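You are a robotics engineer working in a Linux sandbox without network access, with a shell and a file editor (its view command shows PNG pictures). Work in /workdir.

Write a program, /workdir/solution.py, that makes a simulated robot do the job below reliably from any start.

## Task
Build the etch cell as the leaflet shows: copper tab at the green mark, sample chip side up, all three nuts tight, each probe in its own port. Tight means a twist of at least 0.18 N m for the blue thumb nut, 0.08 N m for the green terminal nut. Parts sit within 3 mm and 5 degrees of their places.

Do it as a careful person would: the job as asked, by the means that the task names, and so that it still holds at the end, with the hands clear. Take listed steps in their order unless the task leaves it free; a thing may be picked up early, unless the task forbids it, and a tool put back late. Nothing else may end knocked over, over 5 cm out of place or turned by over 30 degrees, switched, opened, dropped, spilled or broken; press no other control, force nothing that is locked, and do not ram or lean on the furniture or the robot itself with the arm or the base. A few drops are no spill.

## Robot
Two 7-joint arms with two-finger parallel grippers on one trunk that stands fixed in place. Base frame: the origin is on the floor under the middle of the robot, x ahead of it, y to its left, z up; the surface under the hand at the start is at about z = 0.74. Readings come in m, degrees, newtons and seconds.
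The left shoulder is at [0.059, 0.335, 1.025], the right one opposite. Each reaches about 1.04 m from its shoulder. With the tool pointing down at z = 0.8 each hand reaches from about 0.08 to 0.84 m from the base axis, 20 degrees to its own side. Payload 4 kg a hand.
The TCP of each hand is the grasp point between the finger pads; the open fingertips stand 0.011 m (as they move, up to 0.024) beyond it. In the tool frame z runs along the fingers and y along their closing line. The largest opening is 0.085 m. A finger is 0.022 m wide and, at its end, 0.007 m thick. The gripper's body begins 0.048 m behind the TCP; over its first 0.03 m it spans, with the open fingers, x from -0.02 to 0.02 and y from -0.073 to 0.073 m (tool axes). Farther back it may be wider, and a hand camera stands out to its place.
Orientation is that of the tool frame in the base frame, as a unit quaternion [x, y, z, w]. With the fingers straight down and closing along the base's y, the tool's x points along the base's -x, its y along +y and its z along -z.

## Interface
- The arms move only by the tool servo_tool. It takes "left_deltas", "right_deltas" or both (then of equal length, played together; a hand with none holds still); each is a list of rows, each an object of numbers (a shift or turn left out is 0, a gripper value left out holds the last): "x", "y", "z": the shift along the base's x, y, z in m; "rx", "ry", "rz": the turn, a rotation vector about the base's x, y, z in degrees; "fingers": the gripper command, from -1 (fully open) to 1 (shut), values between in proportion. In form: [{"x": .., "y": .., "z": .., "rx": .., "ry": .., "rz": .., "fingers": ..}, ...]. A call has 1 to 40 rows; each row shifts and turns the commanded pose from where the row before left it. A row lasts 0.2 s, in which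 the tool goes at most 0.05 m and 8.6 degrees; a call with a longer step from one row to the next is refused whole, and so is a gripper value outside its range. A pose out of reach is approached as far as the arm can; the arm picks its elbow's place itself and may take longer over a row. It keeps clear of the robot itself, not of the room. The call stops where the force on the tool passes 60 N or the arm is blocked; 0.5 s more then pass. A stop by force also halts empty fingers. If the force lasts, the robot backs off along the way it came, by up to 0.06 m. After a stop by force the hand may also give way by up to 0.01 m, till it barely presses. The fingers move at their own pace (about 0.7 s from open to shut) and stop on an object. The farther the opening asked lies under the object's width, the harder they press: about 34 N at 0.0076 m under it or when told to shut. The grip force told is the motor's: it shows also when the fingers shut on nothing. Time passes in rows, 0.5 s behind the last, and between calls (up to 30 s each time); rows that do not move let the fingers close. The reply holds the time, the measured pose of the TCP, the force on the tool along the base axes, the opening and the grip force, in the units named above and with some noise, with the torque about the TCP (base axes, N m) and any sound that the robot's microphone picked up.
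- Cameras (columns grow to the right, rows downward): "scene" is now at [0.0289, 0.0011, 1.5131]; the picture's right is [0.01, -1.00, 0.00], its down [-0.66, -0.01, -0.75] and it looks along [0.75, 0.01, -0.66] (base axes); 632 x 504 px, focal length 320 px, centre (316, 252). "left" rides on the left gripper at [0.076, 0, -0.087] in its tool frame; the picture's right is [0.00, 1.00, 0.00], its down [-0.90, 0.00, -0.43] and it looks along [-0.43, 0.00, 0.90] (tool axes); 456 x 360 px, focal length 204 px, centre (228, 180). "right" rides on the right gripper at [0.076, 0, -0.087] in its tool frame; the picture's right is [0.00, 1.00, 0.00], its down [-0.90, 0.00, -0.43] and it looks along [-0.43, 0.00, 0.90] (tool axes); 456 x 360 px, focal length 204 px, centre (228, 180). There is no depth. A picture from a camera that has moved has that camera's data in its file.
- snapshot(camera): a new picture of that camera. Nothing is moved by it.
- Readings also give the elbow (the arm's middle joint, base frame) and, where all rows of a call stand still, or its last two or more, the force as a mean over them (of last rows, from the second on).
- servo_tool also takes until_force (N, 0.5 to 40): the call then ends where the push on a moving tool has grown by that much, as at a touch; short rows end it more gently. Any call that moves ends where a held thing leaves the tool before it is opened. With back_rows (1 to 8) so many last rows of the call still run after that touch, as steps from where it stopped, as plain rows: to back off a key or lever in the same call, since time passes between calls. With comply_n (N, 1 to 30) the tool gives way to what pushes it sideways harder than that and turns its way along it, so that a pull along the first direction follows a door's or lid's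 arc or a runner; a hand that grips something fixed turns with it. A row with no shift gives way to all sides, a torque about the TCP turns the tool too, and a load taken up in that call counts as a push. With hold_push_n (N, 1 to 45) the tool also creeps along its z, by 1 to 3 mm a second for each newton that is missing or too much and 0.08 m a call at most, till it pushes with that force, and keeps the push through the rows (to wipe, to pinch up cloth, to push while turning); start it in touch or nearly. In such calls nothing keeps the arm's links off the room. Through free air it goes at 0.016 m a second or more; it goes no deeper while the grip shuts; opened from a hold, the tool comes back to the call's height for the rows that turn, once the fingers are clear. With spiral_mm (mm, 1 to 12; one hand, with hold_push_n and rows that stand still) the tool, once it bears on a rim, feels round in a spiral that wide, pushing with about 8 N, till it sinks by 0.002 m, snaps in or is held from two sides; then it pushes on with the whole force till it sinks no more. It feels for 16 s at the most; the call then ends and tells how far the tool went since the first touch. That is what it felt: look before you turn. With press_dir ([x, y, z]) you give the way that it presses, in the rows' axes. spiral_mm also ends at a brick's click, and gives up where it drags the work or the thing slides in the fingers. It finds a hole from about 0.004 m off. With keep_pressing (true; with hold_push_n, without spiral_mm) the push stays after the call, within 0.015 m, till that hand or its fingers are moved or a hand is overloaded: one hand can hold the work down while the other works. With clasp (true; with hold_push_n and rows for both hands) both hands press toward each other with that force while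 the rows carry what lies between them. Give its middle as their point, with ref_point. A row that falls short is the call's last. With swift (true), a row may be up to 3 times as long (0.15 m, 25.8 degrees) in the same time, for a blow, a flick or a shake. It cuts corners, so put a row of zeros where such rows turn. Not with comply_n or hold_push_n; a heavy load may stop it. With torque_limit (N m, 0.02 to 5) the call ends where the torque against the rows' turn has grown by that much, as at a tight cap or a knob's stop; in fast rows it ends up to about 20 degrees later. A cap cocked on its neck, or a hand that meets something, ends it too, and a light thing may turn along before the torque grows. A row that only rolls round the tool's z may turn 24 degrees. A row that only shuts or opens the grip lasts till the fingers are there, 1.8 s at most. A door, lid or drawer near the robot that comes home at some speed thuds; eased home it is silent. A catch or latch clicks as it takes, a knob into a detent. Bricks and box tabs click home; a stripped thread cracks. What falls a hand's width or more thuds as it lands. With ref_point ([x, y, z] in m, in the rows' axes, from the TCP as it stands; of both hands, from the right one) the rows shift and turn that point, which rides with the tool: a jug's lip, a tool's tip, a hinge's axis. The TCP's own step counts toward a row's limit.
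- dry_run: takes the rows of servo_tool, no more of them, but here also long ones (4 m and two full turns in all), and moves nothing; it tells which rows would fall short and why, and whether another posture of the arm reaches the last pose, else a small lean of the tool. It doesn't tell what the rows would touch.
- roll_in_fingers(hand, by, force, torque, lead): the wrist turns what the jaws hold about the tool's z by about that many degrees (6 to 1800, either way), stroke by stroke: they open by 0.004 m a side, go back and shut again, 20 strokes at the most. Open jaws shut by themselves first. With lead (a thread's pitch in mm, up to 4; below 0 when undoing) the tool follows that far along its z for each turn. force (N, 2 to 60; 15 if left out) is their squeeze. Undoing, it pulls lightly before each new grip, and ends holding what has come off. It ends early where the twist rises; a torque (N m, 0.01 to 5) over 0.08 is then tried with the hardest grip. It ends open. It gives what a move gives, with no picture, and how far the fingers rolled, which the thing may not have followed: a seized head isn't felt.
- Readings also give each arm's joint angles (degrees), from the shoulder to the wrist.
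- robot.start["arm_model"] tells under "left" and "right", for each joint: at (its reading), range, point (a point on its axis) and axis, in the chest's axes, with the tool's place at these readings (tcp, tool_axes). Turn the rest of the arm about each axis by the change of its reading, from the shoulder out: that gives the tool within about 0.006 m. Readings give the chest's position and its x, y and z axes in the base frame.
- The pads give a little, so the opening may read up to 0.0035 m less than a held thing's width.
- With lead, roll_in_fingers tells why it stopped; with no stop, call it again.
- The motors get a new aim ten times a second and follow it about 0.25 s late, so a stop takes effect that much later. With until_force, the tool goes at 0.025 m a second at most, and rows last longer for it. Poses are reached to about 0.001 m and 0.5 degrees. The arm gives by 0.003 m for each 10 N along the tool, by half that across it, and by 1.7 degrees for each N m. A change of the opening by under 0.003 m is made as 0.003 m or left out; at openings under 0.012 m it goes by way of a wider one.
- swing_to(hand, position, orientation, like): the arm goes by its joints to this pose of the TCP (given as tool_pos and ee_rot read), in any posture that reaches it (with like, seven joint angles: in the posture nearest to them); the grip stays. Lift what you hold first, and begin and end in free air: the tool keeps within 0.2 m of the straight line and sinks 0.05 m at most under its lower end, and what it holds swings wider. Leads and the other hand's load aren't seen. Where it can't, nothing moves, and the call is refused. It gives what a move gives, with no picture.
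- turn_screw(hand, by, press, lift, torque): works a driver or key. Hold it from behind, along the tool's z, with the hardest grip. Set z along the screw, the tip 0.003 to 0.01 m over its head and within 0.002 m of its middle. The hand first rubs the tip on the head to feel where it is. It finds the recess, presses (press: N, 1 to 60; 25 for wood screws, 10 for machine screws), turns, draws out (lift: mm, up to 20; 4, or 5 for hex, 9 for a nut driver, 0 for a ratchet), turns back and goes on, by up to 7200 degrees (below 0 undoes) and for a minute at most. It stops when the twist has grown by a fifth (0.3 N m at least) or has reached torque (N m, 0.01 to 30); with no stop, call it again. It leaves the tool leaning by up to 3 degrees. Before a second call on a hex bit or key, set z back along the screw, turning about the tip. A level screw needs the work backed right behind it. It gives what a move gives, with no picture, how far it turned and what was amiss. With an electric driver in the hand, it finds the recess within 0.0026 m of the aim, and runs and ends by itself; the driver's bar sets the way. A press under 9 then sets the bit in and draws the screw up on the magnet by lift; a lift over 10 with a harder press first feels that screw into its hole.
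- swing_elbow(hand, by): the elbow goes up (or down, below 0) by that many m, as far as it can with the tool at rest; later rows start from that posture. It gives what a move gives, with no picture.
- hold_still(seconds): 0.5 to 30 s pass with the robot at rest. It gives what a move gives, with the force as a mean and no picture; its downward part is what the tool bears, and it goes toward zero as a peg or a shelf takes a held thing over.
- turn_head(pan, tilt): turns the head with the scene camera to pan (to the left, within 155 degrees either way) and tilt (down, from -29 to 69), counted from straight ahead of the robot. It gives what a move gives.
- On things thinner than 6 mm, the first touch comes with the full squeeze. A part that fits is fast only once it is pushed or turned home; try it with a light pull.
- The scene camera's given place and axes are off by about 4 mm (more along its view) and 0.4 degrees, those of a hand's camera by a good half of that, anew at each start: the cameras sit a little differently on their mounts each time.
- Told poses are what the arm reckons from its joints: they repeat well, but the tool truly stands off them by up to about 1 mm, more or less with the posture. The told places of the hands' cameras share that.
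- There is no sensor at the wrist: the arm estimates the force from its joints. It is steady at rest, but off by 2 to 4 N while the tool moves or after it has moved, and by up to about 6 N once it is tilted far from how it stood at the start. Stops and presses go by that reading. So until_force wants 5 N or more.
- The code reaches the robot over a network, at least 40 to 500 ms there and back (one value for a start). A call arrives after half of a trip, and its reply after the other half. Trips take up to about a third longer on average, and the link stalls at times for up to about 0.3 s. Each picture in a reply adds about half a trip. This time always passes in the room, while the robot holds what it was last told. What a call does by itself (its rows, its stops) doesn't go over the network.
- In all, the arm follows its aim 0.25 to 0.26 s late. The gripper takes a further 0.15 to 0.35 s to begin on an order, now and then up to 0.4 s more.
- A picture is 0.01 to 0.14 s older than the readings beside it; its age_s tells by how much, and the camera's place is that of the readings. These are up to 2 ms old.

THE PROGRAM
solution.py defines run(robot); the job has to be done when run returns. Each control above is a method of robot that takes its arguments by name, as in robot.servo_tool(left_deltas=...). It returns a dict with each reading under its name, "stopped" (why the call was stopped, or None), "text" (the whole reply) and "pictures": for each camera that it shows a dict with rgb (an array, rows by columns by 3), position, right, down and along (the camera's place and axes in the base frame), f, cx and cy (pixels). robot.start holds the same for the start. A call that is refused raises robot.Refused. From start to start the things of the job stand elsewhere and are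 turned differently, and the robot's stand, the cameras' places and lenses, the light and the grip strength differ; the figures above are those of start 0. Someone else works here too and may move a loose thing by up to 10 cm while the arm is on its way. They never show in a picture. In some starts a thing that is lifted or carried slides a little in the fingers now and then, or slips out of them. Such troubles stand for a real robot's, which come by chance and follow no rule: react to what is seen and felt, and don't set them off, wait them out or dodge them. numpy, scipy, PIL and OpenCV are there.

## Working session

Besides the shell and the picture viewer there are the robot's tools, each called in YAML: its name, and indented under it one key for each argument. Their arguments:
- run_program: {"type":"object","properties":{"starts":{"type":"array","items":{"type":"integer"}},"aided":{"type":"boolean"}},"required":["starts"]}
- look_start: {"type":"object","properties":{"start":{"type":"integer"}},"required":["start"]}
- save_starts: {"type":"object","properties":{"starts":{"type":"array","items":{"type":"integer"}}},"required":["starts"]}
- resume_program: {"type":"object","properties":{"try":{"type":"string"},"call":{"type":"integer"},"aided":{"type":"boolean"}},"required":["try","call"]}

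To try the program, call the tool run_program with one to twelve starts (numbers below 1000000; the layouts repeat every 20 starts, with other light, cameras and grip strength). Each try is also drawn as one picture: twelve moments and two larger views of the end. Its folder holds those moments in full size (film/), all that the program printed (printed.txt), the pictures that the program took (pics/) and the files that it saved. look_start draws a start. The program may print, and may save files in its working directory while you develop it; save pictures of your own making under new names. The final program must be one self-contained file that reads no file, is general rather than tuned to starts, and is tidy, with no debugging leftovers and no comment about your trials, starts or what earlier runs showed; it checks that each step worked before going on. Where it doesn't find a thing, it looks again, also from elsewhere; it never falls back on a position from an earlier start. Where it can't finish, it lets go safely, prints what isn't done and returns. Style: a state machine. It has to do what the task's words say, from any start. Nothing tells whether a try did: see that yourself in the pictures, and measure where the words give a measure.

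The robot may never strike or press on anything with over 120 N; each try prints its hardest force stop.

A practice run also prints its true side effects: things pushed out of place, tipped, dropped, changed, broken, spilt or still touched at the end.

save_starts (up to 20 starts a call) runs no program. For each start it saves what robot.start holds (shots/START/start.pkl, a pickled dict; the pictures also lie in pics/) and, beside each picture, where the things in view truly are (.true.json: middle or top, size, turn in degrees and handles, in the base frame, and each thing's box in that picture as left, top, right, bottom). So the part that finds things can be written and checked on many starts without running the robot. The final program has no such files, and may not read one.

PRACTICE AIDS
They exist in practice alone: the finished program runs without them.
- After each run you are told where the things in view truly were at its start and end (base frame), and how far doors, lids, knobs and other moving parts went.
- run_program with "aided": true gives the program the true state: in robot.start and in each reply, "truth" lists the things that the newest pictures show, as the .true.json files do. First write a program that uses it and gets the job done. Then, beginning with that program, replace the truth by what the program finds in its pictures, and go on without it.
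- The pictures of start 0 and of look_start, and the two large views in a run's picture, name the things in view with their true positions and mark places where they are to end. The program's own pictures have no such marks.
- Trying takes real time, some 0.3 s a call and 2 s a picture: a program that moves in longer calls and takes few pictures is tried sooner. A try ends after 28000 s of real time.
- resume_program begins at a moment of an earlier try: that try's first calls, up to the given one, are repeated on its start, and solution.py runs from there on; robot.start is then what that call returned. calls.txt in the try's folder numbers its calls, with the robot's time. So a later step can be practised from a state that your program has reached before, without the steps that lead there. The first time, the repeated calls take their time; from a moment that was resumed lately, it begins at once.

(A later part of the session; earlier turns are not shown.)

run_program:
  starts: [140,141,143,145,146,147,149,151,152,153,156,158]
  aided: true

```text
start 140: the program ran to its end; ended at 2862 s after 1424 calls; force stops 0; side effects: none; picture: runs/025_start140/film.png
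truly, at the start (base frame, m): etch cell base middle [0.64, -0.029, 0.779], turned -91.0 degrees; copper contact plate middle [0.571, 0.235, 0.765], turned -90.0 degrees; beige sample plate middle [0.672, 0.235, 0.761], turned -90.0 degrees; purple chip sample middle [0.525, 0.155, 0.753], turned -90.0 degrees; black seal plate middle [0.75, 0.235, 0.758], turned -90.0 degrees; white cell body middle [0.685, -0.295, 0.775], turned -90.0 degrees; orange spacer ring middle [0.597, -0.332, 0.75], turned -105.0 degrees; orange spacer ring middle [0.6, -0.379, 0.75], turned -90.0 degrees; grey cell lid middle [0.595, -0.233, 0.756], turned -90.0 degrees; red counter electrode middle [0.762, -0.317, 0.787], turned -90.0 degrees; blue reference electrode middle [0.762, -0.229, 0.787], turned -90.0 degrees; black heat probe middle [0.762, -0.361, 0.787], turned -90.0 degrees; yellow gas tube middle [0.762, -0.273, 0.787], turned -90.0 degrees; blue thumb nut middle [0.507, -0.273, 0.756], turned 14.0 degrees; blue thumb nut middle [0.535, -0.381, 0.756], turned 90.0 degrees; green terminal nut middle [0.48, 0.326, 0.75], turned -164.0 degrees
truly, at the end (base frame, m): etch cell base middle [0.64, -0.029, 0.779], turned -91.0 degrees; copper contact plate middle [0.616, -0.03, 0.77], turned -90.0 degrees; beige sample plate middle [0.64, -0.03, 0.771], turned -91.0 degrees; white cell body middle [0.64, -0.029, 0.809], turned -91.0 degrees; orange spacer ring middle [0.641, 0.056, 0.795], turned -40.0 degrees; orange spacer ring middle [0.639, -0.115, 0.796], turned -109.0 degrees; grey cell lid middle [0.639, -0.03, 0.838], turned -91.0 degrees; red counter electrode middle [0.64, 0.004, 0.84], turned -70.0 degrees; blue reference electrode middle [0.885, -0.237,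 0.747], turned 77.0 degrees; black heat probe middle [0.639, -0.041, 0.84], turned -7.0 degrees; yellow gas tube middle [0.639, -0.064, 0.84], turned -75.0 degrees; blue thumb nut middle [0.641, 0.057, 0.813], turned 108.0 degrees; blue thumb nut middle [0.639, -0.115, 0.813], turned 116.0 degrees; green terminal nut middle [0.584, -0.03, 0.78], turned -168.0 degrees; probe parts board middle [0.64, -0.295, 0.767], turned -90.0 degrees; plate parts board middle [0.64, 0.235, 0.748], turned -90.0 degrees
#1286 SKIP blue probe
#1424 The etch cell is built.
steps done 15 calls 1424 real 4446 cpu 603 MB 133

start 141: the program ran to its end; ended at 3135 s after 1526 calls; force stops 0; side effects: none; picture: runs/025_start141/film.png
truly, at the start (base frame, m): etch cell base middle [0.667, -0.028, 0.779], turned -89.0 degrees; copper contact plate middle [0.576, 0.301, 0.765], turned -98.0 degrees; beige sample plate middle [0.672, 0.235, 0.761], turned -90.0 degrees; purple chip sample middle [0.525, 0.155, 0.753], turned -90.0 degrees; black seal plate middle [0.75, 0.235, 0.758], turned -90.0 degrees; white cell body middle [0.685, -0.295, 0.775], turned -90.0 degrees; orange spacer ring middle [0.608, -0.341, 0.75], turned 25.0 degrees; orange spacer ring middle [0.58, -0.394, 0.75], turned -122.0 degrees; grey cell lid middle [0.595, -0.233, 0.756], turned -90.0 degrees; red counter electrode middle [0.762, -0.317, 0.787], turned -90.0 degrees; blue reference electrode middle [0.762, -0.229, 0.787], turned -90.0 degrees; black heat probe middle [0.762, -0.361, 0.787], turned -90.0 degrees; yellow gas tube middle [0.762, -0.273, 0.787], turned -90.0 degrees; blue thumb nut middle [0.535, -0.323, 0.756], turned 90.0 degrees; blue thumb nut middle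 [0.535, -0.381, 0.756], turned 90.0 degrees; green terminal nut middle [0.466, 0.357, 0.75], turned 79.0 degrees
truly, at the end (base frame, m): etch cell base middle [0.667, -0.028, 0.779], turned -89.0 degrees; copper contact plate middle [0.643, -0.028, 0.77], turned -89.0 degrees; beige sample plate middle [0.666, -0.028, 0.771], turned -89.0 degrees; purple chip sample middle [0.525, 0.155, 0.753], turned -90.0 degrees; white cell body middle [0.667, -0.029, 0.808], turned -89.0 degrees; grey cell lid middle [0.666, -0.028, 0.838], turned -89.0 degrees; red counter electrode middle [0.666, 0.006, 0.84], turned 60.0 degrees; blue reference electrode middle [0.666, -0.017, 0.84], turned -41.0 degrees; black heat probe middle [0.722, -0.153, 0.747], turned 107.0 degrees; yellow gas tube middle [0.667, -0.062, 0.84], turned -42.0 degrees; blue thumb nut middle [0.49, 0.001, 0.748], turned -67.0 degrees; blue thumb nut middle [0.535, -0.38, 0.756], turned 101.0 degrees; green terminal nut middle [0.611, -0.028, 0.78], turned -128.0 degrees; probe parts board middle [0.64, -0.295, 0.767], turned -90.0 degrees; plate parts board middle [0.64, 0.235, 0.748], turned -90.0 degrees
not found in survey ['grey lid']
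#288 SKIP purple chip sample
#700 SKIP blue thumb nut
#838 SKIP blue thumb nut
#1237 SKIP black probe
#1526 The etch cell is built.
steps done 15 calls 1526 real 4690 cpu 961 MB 134

start 143: the program ran to its end; ended at 3221 s after 1752 calls; force stops 0; side effects: none; picture: runs/025_start143/film.png
truly, at the start (base frame, m): etch cell base middle [0.654, -0.038, 0.779], turned -90.0 degrees; copper contact plate middle [0.572, 0.272, 0.765], turned -93.0 degrees; beige sample plate middle [0.673, 0.266, 0.761], turned -93.0 degrees; purple chip sample middle [0.521, 0.195, 0.753], turned -93.0 degrees; black seal plate middle [0.75, 0.262, 0.758], turned -93.0 degrees; white cell body middle [0.685, -0.295, 0.775], turned -90.0 degrees; orange spacer ring middle [0.487, -0.427, 0.742], turned -122.0 degrees; orange spacer ring middle [0.615, -0.367, 0.75], turned 125.0 degrees; grey cell lid middle [0.595, -0.233, 0.756], turned -90.0 degrees; red counter electrode middle [0.762, -0.317, 0.787], turned -90.0 degrees; blue reference electrode middle [0.762, -0.229, 0.787], turned -90.0 degrees; black heat probe middle [0.762, -0.361, 0.787], turned -90.0 degrees; yellow gas tube middle [0.762, -0.273, 0.787], turned -90.0 degrees; blue thumb nut middle [0.526, -0.276, 0.756], turned 67.0 degrees; blue thumb nut middle [0.535, -0.381, 0.756], turned 90.0 degrees; green terminal nut middle [0.531, 0.355, 0.756], turned 87.0 degrees
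truly, at the end (base frame, m): etch cell base middle [0.654, -0.038, 0.779], turned -90.0 degrees; copper contact plate middle [0.631, -0.038, 0.77], turned -90.0 degrees; beige sample plate middle [0.654, -0.038, 0.771], turned -90.0 degrees; white cell body middle [0.655, -0.038, 0.809], turned -90.0 degrees; grey cell lid middle [0.655, -0.038, 0.838], turned -90.0 degrees; red counter electrode middle [0.654, -0.004, 0.84], turned 19.0 degrees; black heat probe middle [0.711, -0.212, 0.755], turned 15.0 degrees; yellow gas tube middle [0.445, -0.004, 0.747], turned 28.0 degrees; blue thumb nut middle [0.616, 0.038, 0.769], turned 123.0 degrees; blue thumb nut middle [0.654, -0.124, 0.813], turned -53.0 degrees; green terminal nut middle [0.599, -0.038, 0.78], turned -177.0 degrees; probe parts board middle [0.626, -0.292, 0.767], turned -87.0 degrees; plate parts board middle [0.641, 0.268, 0.748], turned -93.0 degrees
not found in survey ['blue probe']
#605 SKIP blue thumb nut
#1095 SKIP yellow probe
#1307 SKIP black probe
#1480 SKIP blue probe
#1752 The etch cell is built.
steps done 15 calls 1752 real 4529 cpu 476 MB 136

start 145: the program ran to its end; ended at 1774 s after 1066 calls; force stops 0; side effects: none; picture: runs/025_start145/film.png
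truly, at the start (base frame, m): etch cell base middle [0.644, -0.023, 0.779], turned -95.0 degrees; copper contact plate middle [0.567, 0.264, 0.765], turned -87.0 degrees; beige sample plate middle [0.668, 0.269, 0.761], turned -87.0 degrees; purple chip sample middle [0.525, 0.182, 0.753], turned -87.0 degrees; black seal plate middle [0.746, 0.273, 0.758], turned -87.0 degrees; white cell body middle [0.685, -0.295, 0.775], turned -90.0 degrees; orange spacer ring middle [0.574, -0.312, 0.75], turned -8.0 degrees; orange spacer ring middle [0.6, -0.397, 0.75], turned -21.0 degrees; grey cell lid middle [0.595, -0.233, 0.756], turned -90.0 degrees; red counter electrode middle [0.762, -0.317, 0.787], turned -90.0 degrees; blue reference electrode middle [0.762, -0.229, 0.787], turned -90.0 degrees; black heat probe middle [0.762, -0.361, 0.787], turned -90.0 degrees; yellow gas tube middle [0.762, -0.273, 0.787], turned -90.0 degrees; blue thumb nut middle [0.48, -0.363, 0.75], turned -111.0 degrees; blue thumb nut middle [0.535, -0.381, 0.756], turned 90.0 degrees; green terminal nut middle [0.517, 0.342, 0.756], turned 93.0 degrees
truly, at the end (base frame, m): etch cell base middle [0.644, -0.023, 0.779], turned -95.0 degrees; copper contact plate middle [0.62, -0.021, 0.77], turned -95.0 degrees; beige sample plate middle [0.644, -0.023, 0.771], turned -95.0 degrees; white cell body middle [0.643, -0.023, 0.808], turned -95.0 degrees; grey cell lid middle [0.643, -0.024, 0.838], turned -95.0 degrees; blue thumb nut middle [0.652, 0.063, 0.813], turned -79.0 degrees; blue thumb nut middle [0.636, -0.109, 0.813], turned 112.0 degrees; green terminal nut middle [0.588, -0.018, 0.78], turned -61.0 degrees; probe parts board middle [0.635, -0.292, 0.767], turned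 -89.0 degrees; plate parts board middle [0.636, 0.267, 0.748], turned -87.0 degrees
#1063 SKIP red probe
#1066 The etch cell is built.
steps done 15 calls 1066 real 2751 cpu 110 MB 135

start 146: the program ran to its end; ended at 2250 s after 1157 calls; force stops 0; side effects: none; picture: runs/025_start146/film.png
truly, at the start (base frame, m): etch cell base middle [0.668, -0.092, 0.779], turned -90.0 degrees; copper contact plate middle [0.553, 0.298, 0.761], turned 98.0 degrees; beige sample plate middle [0.672, 0.185, 0.761], turned -90.0 degrees; purple chip sample middle [0.525, 0.105, 0.753], turned -90.0 degrees; black seal plate middle [0.75, 0.185, 0.758], turned -90.0 degrees; white cell body middle [0.685, -0.345, 0.775], turned -90.0 degrees; orange spacer ring middle [0.6, -0.373, 0.75], turned -90.0 degrees; orange spacer ring middle [0.6, -0.429, 0.75], turned -90.0 degrees; grey cell lid middle [0.595, -0.283, 0.756], turned -90.0 degrees; red counter electrode middle [0.762, -0.367, 0.787], turned -90.0 degrees; blue reference electrode middle [0.762, -0.279, 0.787], turned -90.0 degrees; black heat probe middle [0.762, -0.411, 0.787], turned -90.0 degrees; yellow gas tube middle [0.762, -0.323, 0.787], turned -90.0 degrees; blue thumb nut middle [0.515, -0.336, 0.756], turned 99.0 degrees; blue thumb nut middle [0.613, -0.527, 0.748], turned -94.0 degrees; green terminal nut middle [0.813, 0.155, 0.75], turned 78.0 degrees
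truly, at the end (base frame, m): etch cell base middle [0.669, -0.092, 0.779], turned -90.0 degrees; copper contact plate middle [0.644, -0.092, 0.77], turned -89.0 degrees; beige sample plate middle [0.669, -0.092, 0.771], turned -89.0 degrees; white cell body middle [0.669, -0.092, 0.808], turned -90.0 degrees; grey cell lid middle [0.67, -0.092, 0.838], turned -90.0 degrees; red counter electrode middle [0.67, -0.058, 0.84], turned -7.0 degrees; blue reference electrode middle [0.628, -0.101, 0.769], turned -2.0 degrees; black heat probe middle [0.67, -0.103, 0.84], turned -15.0 degrees; yellow gas tube middle [0.67, -0.126, 0.84], turned -30.0 degrees; blue thumb nut middle [0.668, -0.006, 0.813], turned 127.0 degrees; blue thumb nut middle [0.669, -0.178, 0.813], turned 34.0 degrees; green terminal nut middle [0.612, -0.093, 0.78], turned 144.0 degrees; probe parts board middle [0.64, -0.345, 0.767], turned -90.0 degrees
#1088 SKIP blue probe
#1157 The etch cell is built.
steps done 15 calls 1157 real 3527 cpu 287 MB 134

start 147: the program ran to its end; ended at 1551 s after 924 calls; force stops 0; side effects: none; picture: runs/025_start147/film.png
truly, at the start (base frame, m): etch cell base middle [0.658, 0.025, 0.779], turned -96.0 degrees; copper contact plate middle [0.572, 0.303, 0.765], turned -88.0 degrees; beige sample plate middle [0.673, 0.306, 0.761], turned -88.0 degrees; purple chip sample middle [0.528, 0.221, 0.753], turned -88.0 degrees; black seal plate middle [0.751, 0.308, 0.758], turned -88.0 degrees; white cell body middle [0.685, -0.245, 0.775], turned -90.0 degrees; orange spacer ring middle [0.472, -0.293, 0.742], turned 25.0 degrees; orange spacer ring middle [0.6, -0.329, 0.75], turned -90.0 degrees; grey cell lid middle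 [0.595, -0.183, 0.756], turned -90.0 degrees; red counter electrode middle [0.762, -0.267, 0.787], turned -90.0 degrees; blue reference electrode middle [0.762, -0.179, 0.787], turned -90.0 degrees; black heat probe middle [0.762, -0.311, 0.787], turned -90.0 degrees; yellow gas tube middle [0.762, -0.223, 0.787], turned -90.0 degrees; blue thumb nut middle [0.529, -0.285, 0.756], turned -90.0 degrees; blue thumb nut middle [0.535, -0.331, 0.756], turned 90.0 degrees; green terminal nut middle [0.523, 0.381, 0.756], turned 92.0 degrees
truly, at the end (base frame, m): etch cell base middle [0.658, 0.025, 0.779], turned -96.0 degrees; copper contact plate middle [0.634, 0.028, 0.77], turned -96.0 degrees; beige sample plate middle [0.658, 0.026, 0.771], turned -96.0 degrees; white cell body middle [0.657, 0.026, 0.808], turned -96.0 degrees; grey cell lid middle [0.657, 0.025, 0.838], turned -96.0 degrees; red counter electrode middle [0.661, 0.059, 0.84], turned -72.0 degrees; blue reference electrode middle [0.658, 0.036, 0.84], turned -156.0 degrees; black heat probe middle [0.656, 0.013, 0.84], turned -50.0 degrees; yellow gas tube middle [0.653, -0.008, 0.84], turned -41.0 degrees; blue thumb nut middle [0.667, 0.111, 0.813], turned -3.0 degrees; blue thumb nut middle [0.649, -0.06, 0.813], turned 112.0 degrees; green terminal nut middle [0.602, 0.032, 0.78], turned -22.0 degrees; plate parts board middle [0.641, 0.305, 0.748], turned -88.0 degrees; probe parts board middle [0.64, -0.246, 0.767], turned -90.0 degrees
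#924 The etch cell is built.
steps done 15 calls 924 real 2505 cpu 105 MB 131

start 149: the program ran to its end; ended at 3754 s after 1853 calls; force stops 0; side effects: none; picture: runs/025_start149/film.png
truly, at the start (base frame, m): etch cell base middle [0.65, -0.072, 0.779], turned -89.0 degrees; copper contact plate middle [0.523, 0.217, 0.76], turned 0.0 degrees; beige sample plate middle [0.667, 0.233, 0.761], turned -86.0 degrees; purple chip sample middle [0.525, 0.143, 0.753], turned -86.0 degrees; black seal plate middle [0.745, 0.238, 0.758], turned -86.0 degrees; white cell body middle [0.685, -0.345, 0.775], turned -90.0 degrees; orange spacer ring middle [0.708, -0.478, 0.742], turned 104.0 degrees; orange spacer ring middle [0.599, -0.382, 0.75], turned 55.0 degrees; grey cell lid middle [0.595, -0.283, 0.756], turned -90.0 degrees; red counter electrode middle [0.762, -0.367, 0.787], turned -90.0 degrees; blue reference electrode middle [0.762, -0.279, 0.787], turned -90.0 degrees; black heat probe middle [0.762, -0.411, 0.787], turned -90.0 degrees; yellow gas tube middle [0.762, -0.323, 0.787], turned -90.0 degrees; blue thumb nut middle [0.535, -0.373, 0.756], turned 90.0 degrees; blue thumb nut middle [0.535, -0.431, 0.756], turned 90.0 degrees; green terminal nut middle [0.515, 0.303, 0.756], turned 94.0 degrees
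truly, at the end (base frame, m): etch cell base middle [0.649, -0.071, 0.779], turned -89.0 degrees; copper contact plate middle [0.625, -0.072, 0.77], turned -89.0 degrees; beige sample plate middle [0.649, -0.071, 0.771], turned -89.0 degrees; black seal plate middle [0.65, -0.072, 0.778], turned -89.0 degrees; white cell body middle [0.649, -0.072, 0.808], turned -89.0 degrees; grey cell lid middle [0.648, -0.072, 0.838], turned -89.0 degrees; yellow gas tube middle [0.614, -0.064, 0.769], turned 178.0 degrees; blue thumb nut middle [0.648, 0.014, 0.813], turned 98.0 degrees; blue thumb nut middle [0.651, -0.157, 0.813], turned 127.0 degrees; green terminal nut middle [0.593, -0.073, 0.78], turned 144.0 degrees; probe parts board middle [0.64, -0.345, 0.767], turned -90.0 degrees; plate parts board middle [0.635, 0.231, 0.748], turned -86.0 degrees
#972 SKIP orange ring
#1595 SKIP yellow probe
#1853 The etch cell is built.
steps done 15 calls 1853 real 4913 cpu 302 MB 134

start 151: the program ran to its end; ended at 2223 s after 1088 calls; force stops 0; side effects: none; picture: runs/025_start151/film.png
truly, at the start (base frame, m): etch cell base middle [0.642, -0.025, 0.779], turned -91.0 degrees; copper contact plate middle [0.564, 0.257, 0.765], turned -86.0 degrees; beige sample plate middle [0.664, 0.264, 0.761], turned -86.0 degrees; purple chip sample middle [0.523, 0.174, 0.753], turned -86.0 degrees; black seal plate middle [0.742, 0.269, 0.758], turned -86.0 degrees; white cell body middle [0.685, -0.295, 0.775], turned -90.0 degrees; orange spacer ring middle [0.528, -0.251, 0.75], turned -157.0 degrees; orange spacer ring middle [0.6, -0.379, 0.75], turned -90.0 degrees; grey cell lid middle [0.595, -0.233, 0.756], turned -90.0 degrees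; red counter electrode middle [0.762, -0.317, 0.787], turned -90.0 degrees; blue reference electrode middle [0.762, -0.229, 0.787], turned -90.0 degrees; black heat probe middle [0.762, -0.361, 0.787], turned -90.0 degrees; yellow gas tube middle [0.762, -0.273, 0.787], turned -90.0 degrees; blue thumb nut middle [0.479, -0.266, 0.75], turned 56.0 degrees; blue thumb nut middle [0.508, -0.383, 0.756], turned 102.0 degrees; green terminal nut middle [0.496, 0.258, 0.756], turned 0.0 degrees
truly, at the end (base frame, m): etch cell base middle [0.643, -0.025, 0.779], turned -91.0 degrees; copper contact plate middle [0.618, -0.025, 0.77], turned -91.0 degrees; beige sample plate middle [0.642, -0.025, 0.771], turned -91.0 degrees; black seal plate middle [0.642, -0.025, 0.778], turned -90.0 degrees; white cell body middle [0.642, -0.024, 0.808], turned -91.0 degrees; orange spacer ring middle [0.643, 0.061, 0.795], turned 3.0 degrees; orange spacer ring middle [0.641, -0.11, 0.795], turned -60.0 degrees; grey cell lid middle [0.642, -0.024, 0.838], turned -90.0 degrees; red counter electrode middle [0.642, 0.01, 0.84], turned -31.0 degrees; blue reference electrode middle [0.642, -0.012, 0.84], turned -37.0 degrees; black heat probe middle [0.642, -0.035, 0.84], turned -13.0 degrees; yellow gas tube middle [0.642, -0.058, 0.84], turned -140.0 degrees; blue thumb nut middle [0.644, 0.061, 0.813], turned 101.0 degrees; blue thumb nut middle [0.641, -0.111, 0.813], turned 65.0 degrees; green terminal nut middle [0.586, -0.024, 0.78], turned 22.0 degrees; probe parts board middle [0.639, -0.295, 0.767], turned -90.0 degrees
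not found in survey ['blue probe']
#1088 The etch cell is built.
steps done 15 calls 1088 real 3371 cpu 150 MB 132

start 152: the program ran to its end; ended at 2313 s after 1311 calls; force stops 0; side effects: none; picture: runs/025_start152/film.png
truly, at the start (base frame, m): etch cell base middle [0.66, -0.034, 0.779], turned -86.0 degrees; copper contact plate middle [0.571, 0.235, 0.765], turned -90.0 degrees; beige sample plate middle [0.672, 0.235, 0.761], turned -90.0 degrees; purple chip sample middle [0.525, 0.155, 0.753], turned -90.0 degrees; black seal plate middle [0.75, 0.235, 0.758], turned -90.0 degrees; white cell body middle [0.685, -0.295, 0.775], turned -90.0 degrees; orange spacer ring middle [0.67, -0.428, 0.742], turned -124.0 degrees; orange spacer ring middle [0.541, -0.248, 0.75], turned 79.0 degrees; grey cell lid middle [0.595, -0.233, 0.756], turned -90.0 degrees; red counter electrode middle [0.762, -0.317, 0.787], turned -90.0 degrees; blue reference electrode middle [0.762, -0.229, 0.787], turned -90.0 degrees; black heat probe middle [0.762, -0.361, 0.787], turned -90.0 degrees; yellow gas tube middle [0.762, -0.273, 0.787], turned -90.0 degrees; blue thumb nut middle [0.506, -0.335, 0.756], turned -87.0 degrees; blue thumb nut middle [0.484, -0.423, 0.75], turned -86.0 degrees; green terminal nut middle [0.464, 0.339, 0.75], turned 99.0 degrees
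truly, at the end (base frame, m): etch cell base middle [0.661, -0.034, 0.779], turned -86.0 degrees; copper contact plate middle [0.637, -0.036, 0.77], turned -86.0 degrees; beige sample plate middle [0.661, -0.034, 0.771], turned -86.0 degrees; white cell body middle [0.661, -0.035, 0.808], turned -86.0 degrees; orange spacer ring middle [0.654, 0.051, 0.795], turned -9.0 degrees; grey cell lid middle [0.661, -0.034, 0.838], turned -86.0 degrees; red counter electrode middle [0.659, 0.0, 0.84], turned 161.0 degrees; blue reference electrode middle [0.66, -0.023, 0.84], turned -52.0 degrees; black heat probe middle [0.696, -0.16, 0.747], turned 82.0 degrees; yellow gas tube middle [0.664, -0.068, 0.84], turned -169.0 degrees; blue thumb nut middle [0.655, 0.052, 0.813], turned -29.0 degrees; blue thumb nut middle [0.667, -0.12, 0.813], turned -2.0 degrees; green terminal nut middle [0.605, -0.038, 0.78], turned 34.0 degrees; probe parts board middle [0.64, -0.295, 0.767], turned -90.0 degrees; plate parts board middle [0.64, 0.235, 0.748], turned -90.0 degrees
#1123 SKIP black probe
#1311 The etch cell is built.
steps done 15 calls 1311 real 3476 cpu 330 MB 133

start 153: the program ran to its end; ended at 2337 s after 1210 calls; force stops 0; side effects: none; picture: runs/025_start153/film.png
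truly, at the start (base frame, m): etch cell base middle [0.63, -0.076, 0.779], turned -94.0 degrees; copper contact plate middle [0.571, 0.185, 0.765], turned -90.0 degrees; beige sample plate middle [0.672, 0.185, 0.761], turned -90.0 degrees; purple chip sample middle [0.525, 0.105, 0.753], turned -90.0 degrees; black seal plate middle [0.75, 0.185, 0.758], turned -90.0 degrees; white cell body middle [0.685, -0.345, 0.775], turned -90.0 degrees; orange spacer ring middle [0.578, -0.402, 0.75], turned -20.0 degrees; orange spacer ring middle [0.617, -0.441, 0.75], turned 7.0 degrees; grey cell lid middle [0.595, -0.283, 0.756], turned -90.0 degrees; red counter electrode middle [0.762, -0.367, 0.787], turned -90.0 degrees; blue reference electrode middle [0.762, -0.279, 0.787], turned -90.0 degrees; black heat probe middle [0.762, -0.411, 0.787], turned -90.0 degrees; yellow gas tube middle [0.762, -0.323, 0.787], turned -90.0 degrees; blue thumb nut middle [0.535, -0.373, 0.756], turned 90.0 degrees; blue thumb nut middle [0.535, -0.431, 0.756], turned 90.0 degrees; green terminal nut middle [0.688, 0.33, 0.75], turned -18.0 degrees
truly, at the end (base frame, m): etch cell base middle [0.63, -0.076, 0.779], turned -94.0 degrees; copper contact plate middle [0.606, -0.074, 0.77], turned -94.0 degrees; beige sample plate middle [0.631, -0.075, 0.771], turned -94.0 degrees; white cell body middle [0.631, -0.075, 0.808], turned -94.0 degrees; grey cell lid middle [0.631, -0.075, 0.838], turned -94.0 degrees; red counter electrode middle [0.633, -0.041, 0.84], turned -24.0 degrees; blue reference electrode middle [0.632, -0.063, 0.84], turned -122.0 degrees; black heat probe middle [0.718, -0.308, 0.755], turned 24.0 degrees; yellow gas tube middle [0.628, -0.108, 0.84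], turned 117.0 degrees; blue thumb nut middle [0.637, 0.01, 0.813], turned 127.0 degrees; blue thumb nut middle [0.624, -0.161, 0.813], turned 112.0 degrees; green terminal nut middle [0.574, -0.071, 0.78], turned -145.0 degrees; probe parts board middle [0.64, -0.344, 0.767], turned -90.0 degrees
#1053 SKIP black probe
#1210 The etch cell is built.
steps done 15 calls 1210 real 3759 cpu 438 MB 134

start 156: the program ran to its end; ended at 2551 s after 1263 calls; force stops 0; side effects: none; picture: runs/025_start156/film.png
truly, at the start (base frame, m): etch cell base middle [0.648, -0.033, 0.779], turned -89.0 degrees; copper contact plate middle [0.577, 0.251, 0.765], turned -90.0 degrees; beige sample plate middle [0.678, 0.251, 0.761], turned -90.0 degrees; purple chip sample middle [0.532, 0.17, 0.753], turned -90.0 degrees; black seal plate middle [0.756, 0.252, 0.758], turned -90.0 degrees; white cell body middle [0.685, -0.295, 0.775], turned -90.0 degrees; orange spacer ring middle [0.513, -0.26, 0.75], turned -69.0 degrees; orange spacer ring middle [0.563, -0.37, 0.75], turned -69.0 degrees; grey cell lid middle [0.595, -0.233, 0.756], turned -90.0 degrees; red counter electrode middle [0.762, -0.317, 0.787], turned -90.0 degrees; blue reference electrode middle [0.762, -0.229, 0.787], turned -90.0 degrees; black heat probe middle [0.762, -0.361, 0.787], turned -90.0 degrees; yellow gas tube middle [0.762, -0.273, 0.787], turned -90.0 degrees; blue thumb nut middle [0.515, -0.339, 0.756], turned 72.0 degrees; blue thumb nut middle [0.587, -0.457, 0.748], turned -27.0 degrees; green terminal nut middle [0.485, 0.36, 0.748], turned -28.0 degrees
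truly, at the end (base frame, m): etch cell base middle [0.647, -0.033, 0.779], turned -89.0 degrees; copper contact plate middle [0.624, -0.034, 0.77], turned -89.0 degrees; beige sample plate middle [0.647, -0.033, 0.771], turned -89.0 degrees; white cell body middle [0.647, -0.033, 0.808], turned -89.0 degrees; orange spacer ring middle [0.646, 0.053, 0.795], turned -159.0 degrees; grey cell lid middle [0.646, -0.033, 0.838], turned -89.0 degrees; red counter electrode middle [0.646, 0.001, 0.84], turned 109.0 degrees; blue reference electrode middle [0.646, -0.022, 0.84], turned -30.0 degrees; black heat probe middle [0.647, -0.045, 0.84], turned -9.0 degrees; yellow gas tube middle [0.647, -0.067, 0.84], turned -29.0 degrees; blue thumb nut middle [0.646, 0.053, 0.813], turned 100.0 degrees; blue thumb nut middle [0.649, -0.119, 0.813], turned 3.0 degrees; green terminal nut middle [0.592, -0.034, 0.78], turned -32.0 degrees; probe parts board middle [0.64, -0.295, 0.767], turned -90.0 degrees; plate parts board middle [0.647, 0.251, 0.748], turned -90.0 degrees
#492 SKIP purple chip sample
#1263 The etch cell is built.
steps done 15 calls 1263 real 4301 cpu 892 MB 133

start 158: the program ran to its end; ended at 2743 s after 1332 calls; force stops 0; side effects: w cell probe yellow on the floor; picture: runs/025_start158/film.png
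truly, at the start (base frame, m): etch cell base middle [0.646, 0.068, 0.779], turned -93.0 degrees; copper contact plate middle [0.571, 0.335, 0.765], turned -90.0 degrees; beige sample plate middle [0.672, 0.335, 0.761], turned -90.0 degrees; purple chip sample middle [0.525, 0.255, 0.753], turned -90.0 degrees; black seal plate middle [0.75, 0.335, 0.758], turned -90.0 degrees; white cell body middle [0.685, -0.195, 0.775], turned -90.0 degrees; orange spacer ring middle [0.607, -0.233, 0.75], turned -176.0 degrees; orange spacer ring middle [0.521, -0.169, 0.75], turned 57.0 degrees; grey cell lid middle [0.595, -0.133, 0.756], turned -90.0 degrees; red counter electrode middle [0.762, -0.217, 0.787], turned -90.0 degrees; blue reference electrode middle [0.762, -0.129, 0.787], turned -90.0 degrees; black heat probe middle [0.762, -0.261, 0.787], turned -90.0 degrees; yellow gas tube middle [0.762, -0.173, 0.787], turned -90.0 degrees; blue thumb nut middle [0.536, -0.287, 0.756], turned 22.0 degrees; blue thumb nut middle [0.464, -0.315, 0.752], turned -12.0 degrees; green terminal nut middle [0.466, 0.399, 0.75], turned -78.0 degrees
truly, at the end (base frame, m): etch cell base middle [0.646, 0.069, 0.779], turned -93.0 degrees; copper contact plate middle [0.623, 0.07, 0.77], turned -93.0 degrees; beige sample plate middle [0.646, 0.068, 0.771], turned -93.0 degrees; white cell body middle [0.646, 0.068, 0.808], turned -93.0 degrees; orange spacer ring middle [0.651, 0.154, 0.795], turned -21.0 degrees; grey cell lid middle [0.646, 0.068, 0.838], turned -93.0 degrees; red counter electrode middle [0.648, 0.102, 0.84], turned -113.0 degrees; blue reference electrode middle [0.647, 0.079, 0.84], turned 77.0 degrees; black heat probe middle [0.646, 0.056, 0.84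], turned -89.0 degrees; blue thumb nut middle [0.65, 0.155, 0.813], turned 69.0 degrees; blue thumb nut middle [0.642, -0.017, 0.813], turned -17.0 degrees; green terminal nut middle [0.591, 0.071, 0.78], turned -24.0 degrees; plate parts board middle [0.64, 0.335, 0.748], turned -90.0 degrees
#1116 SKIP yellow probe
#1332 The etch cell is built.
steps done 15 calls 1332 real 3963 cpu 145 MB 134
```

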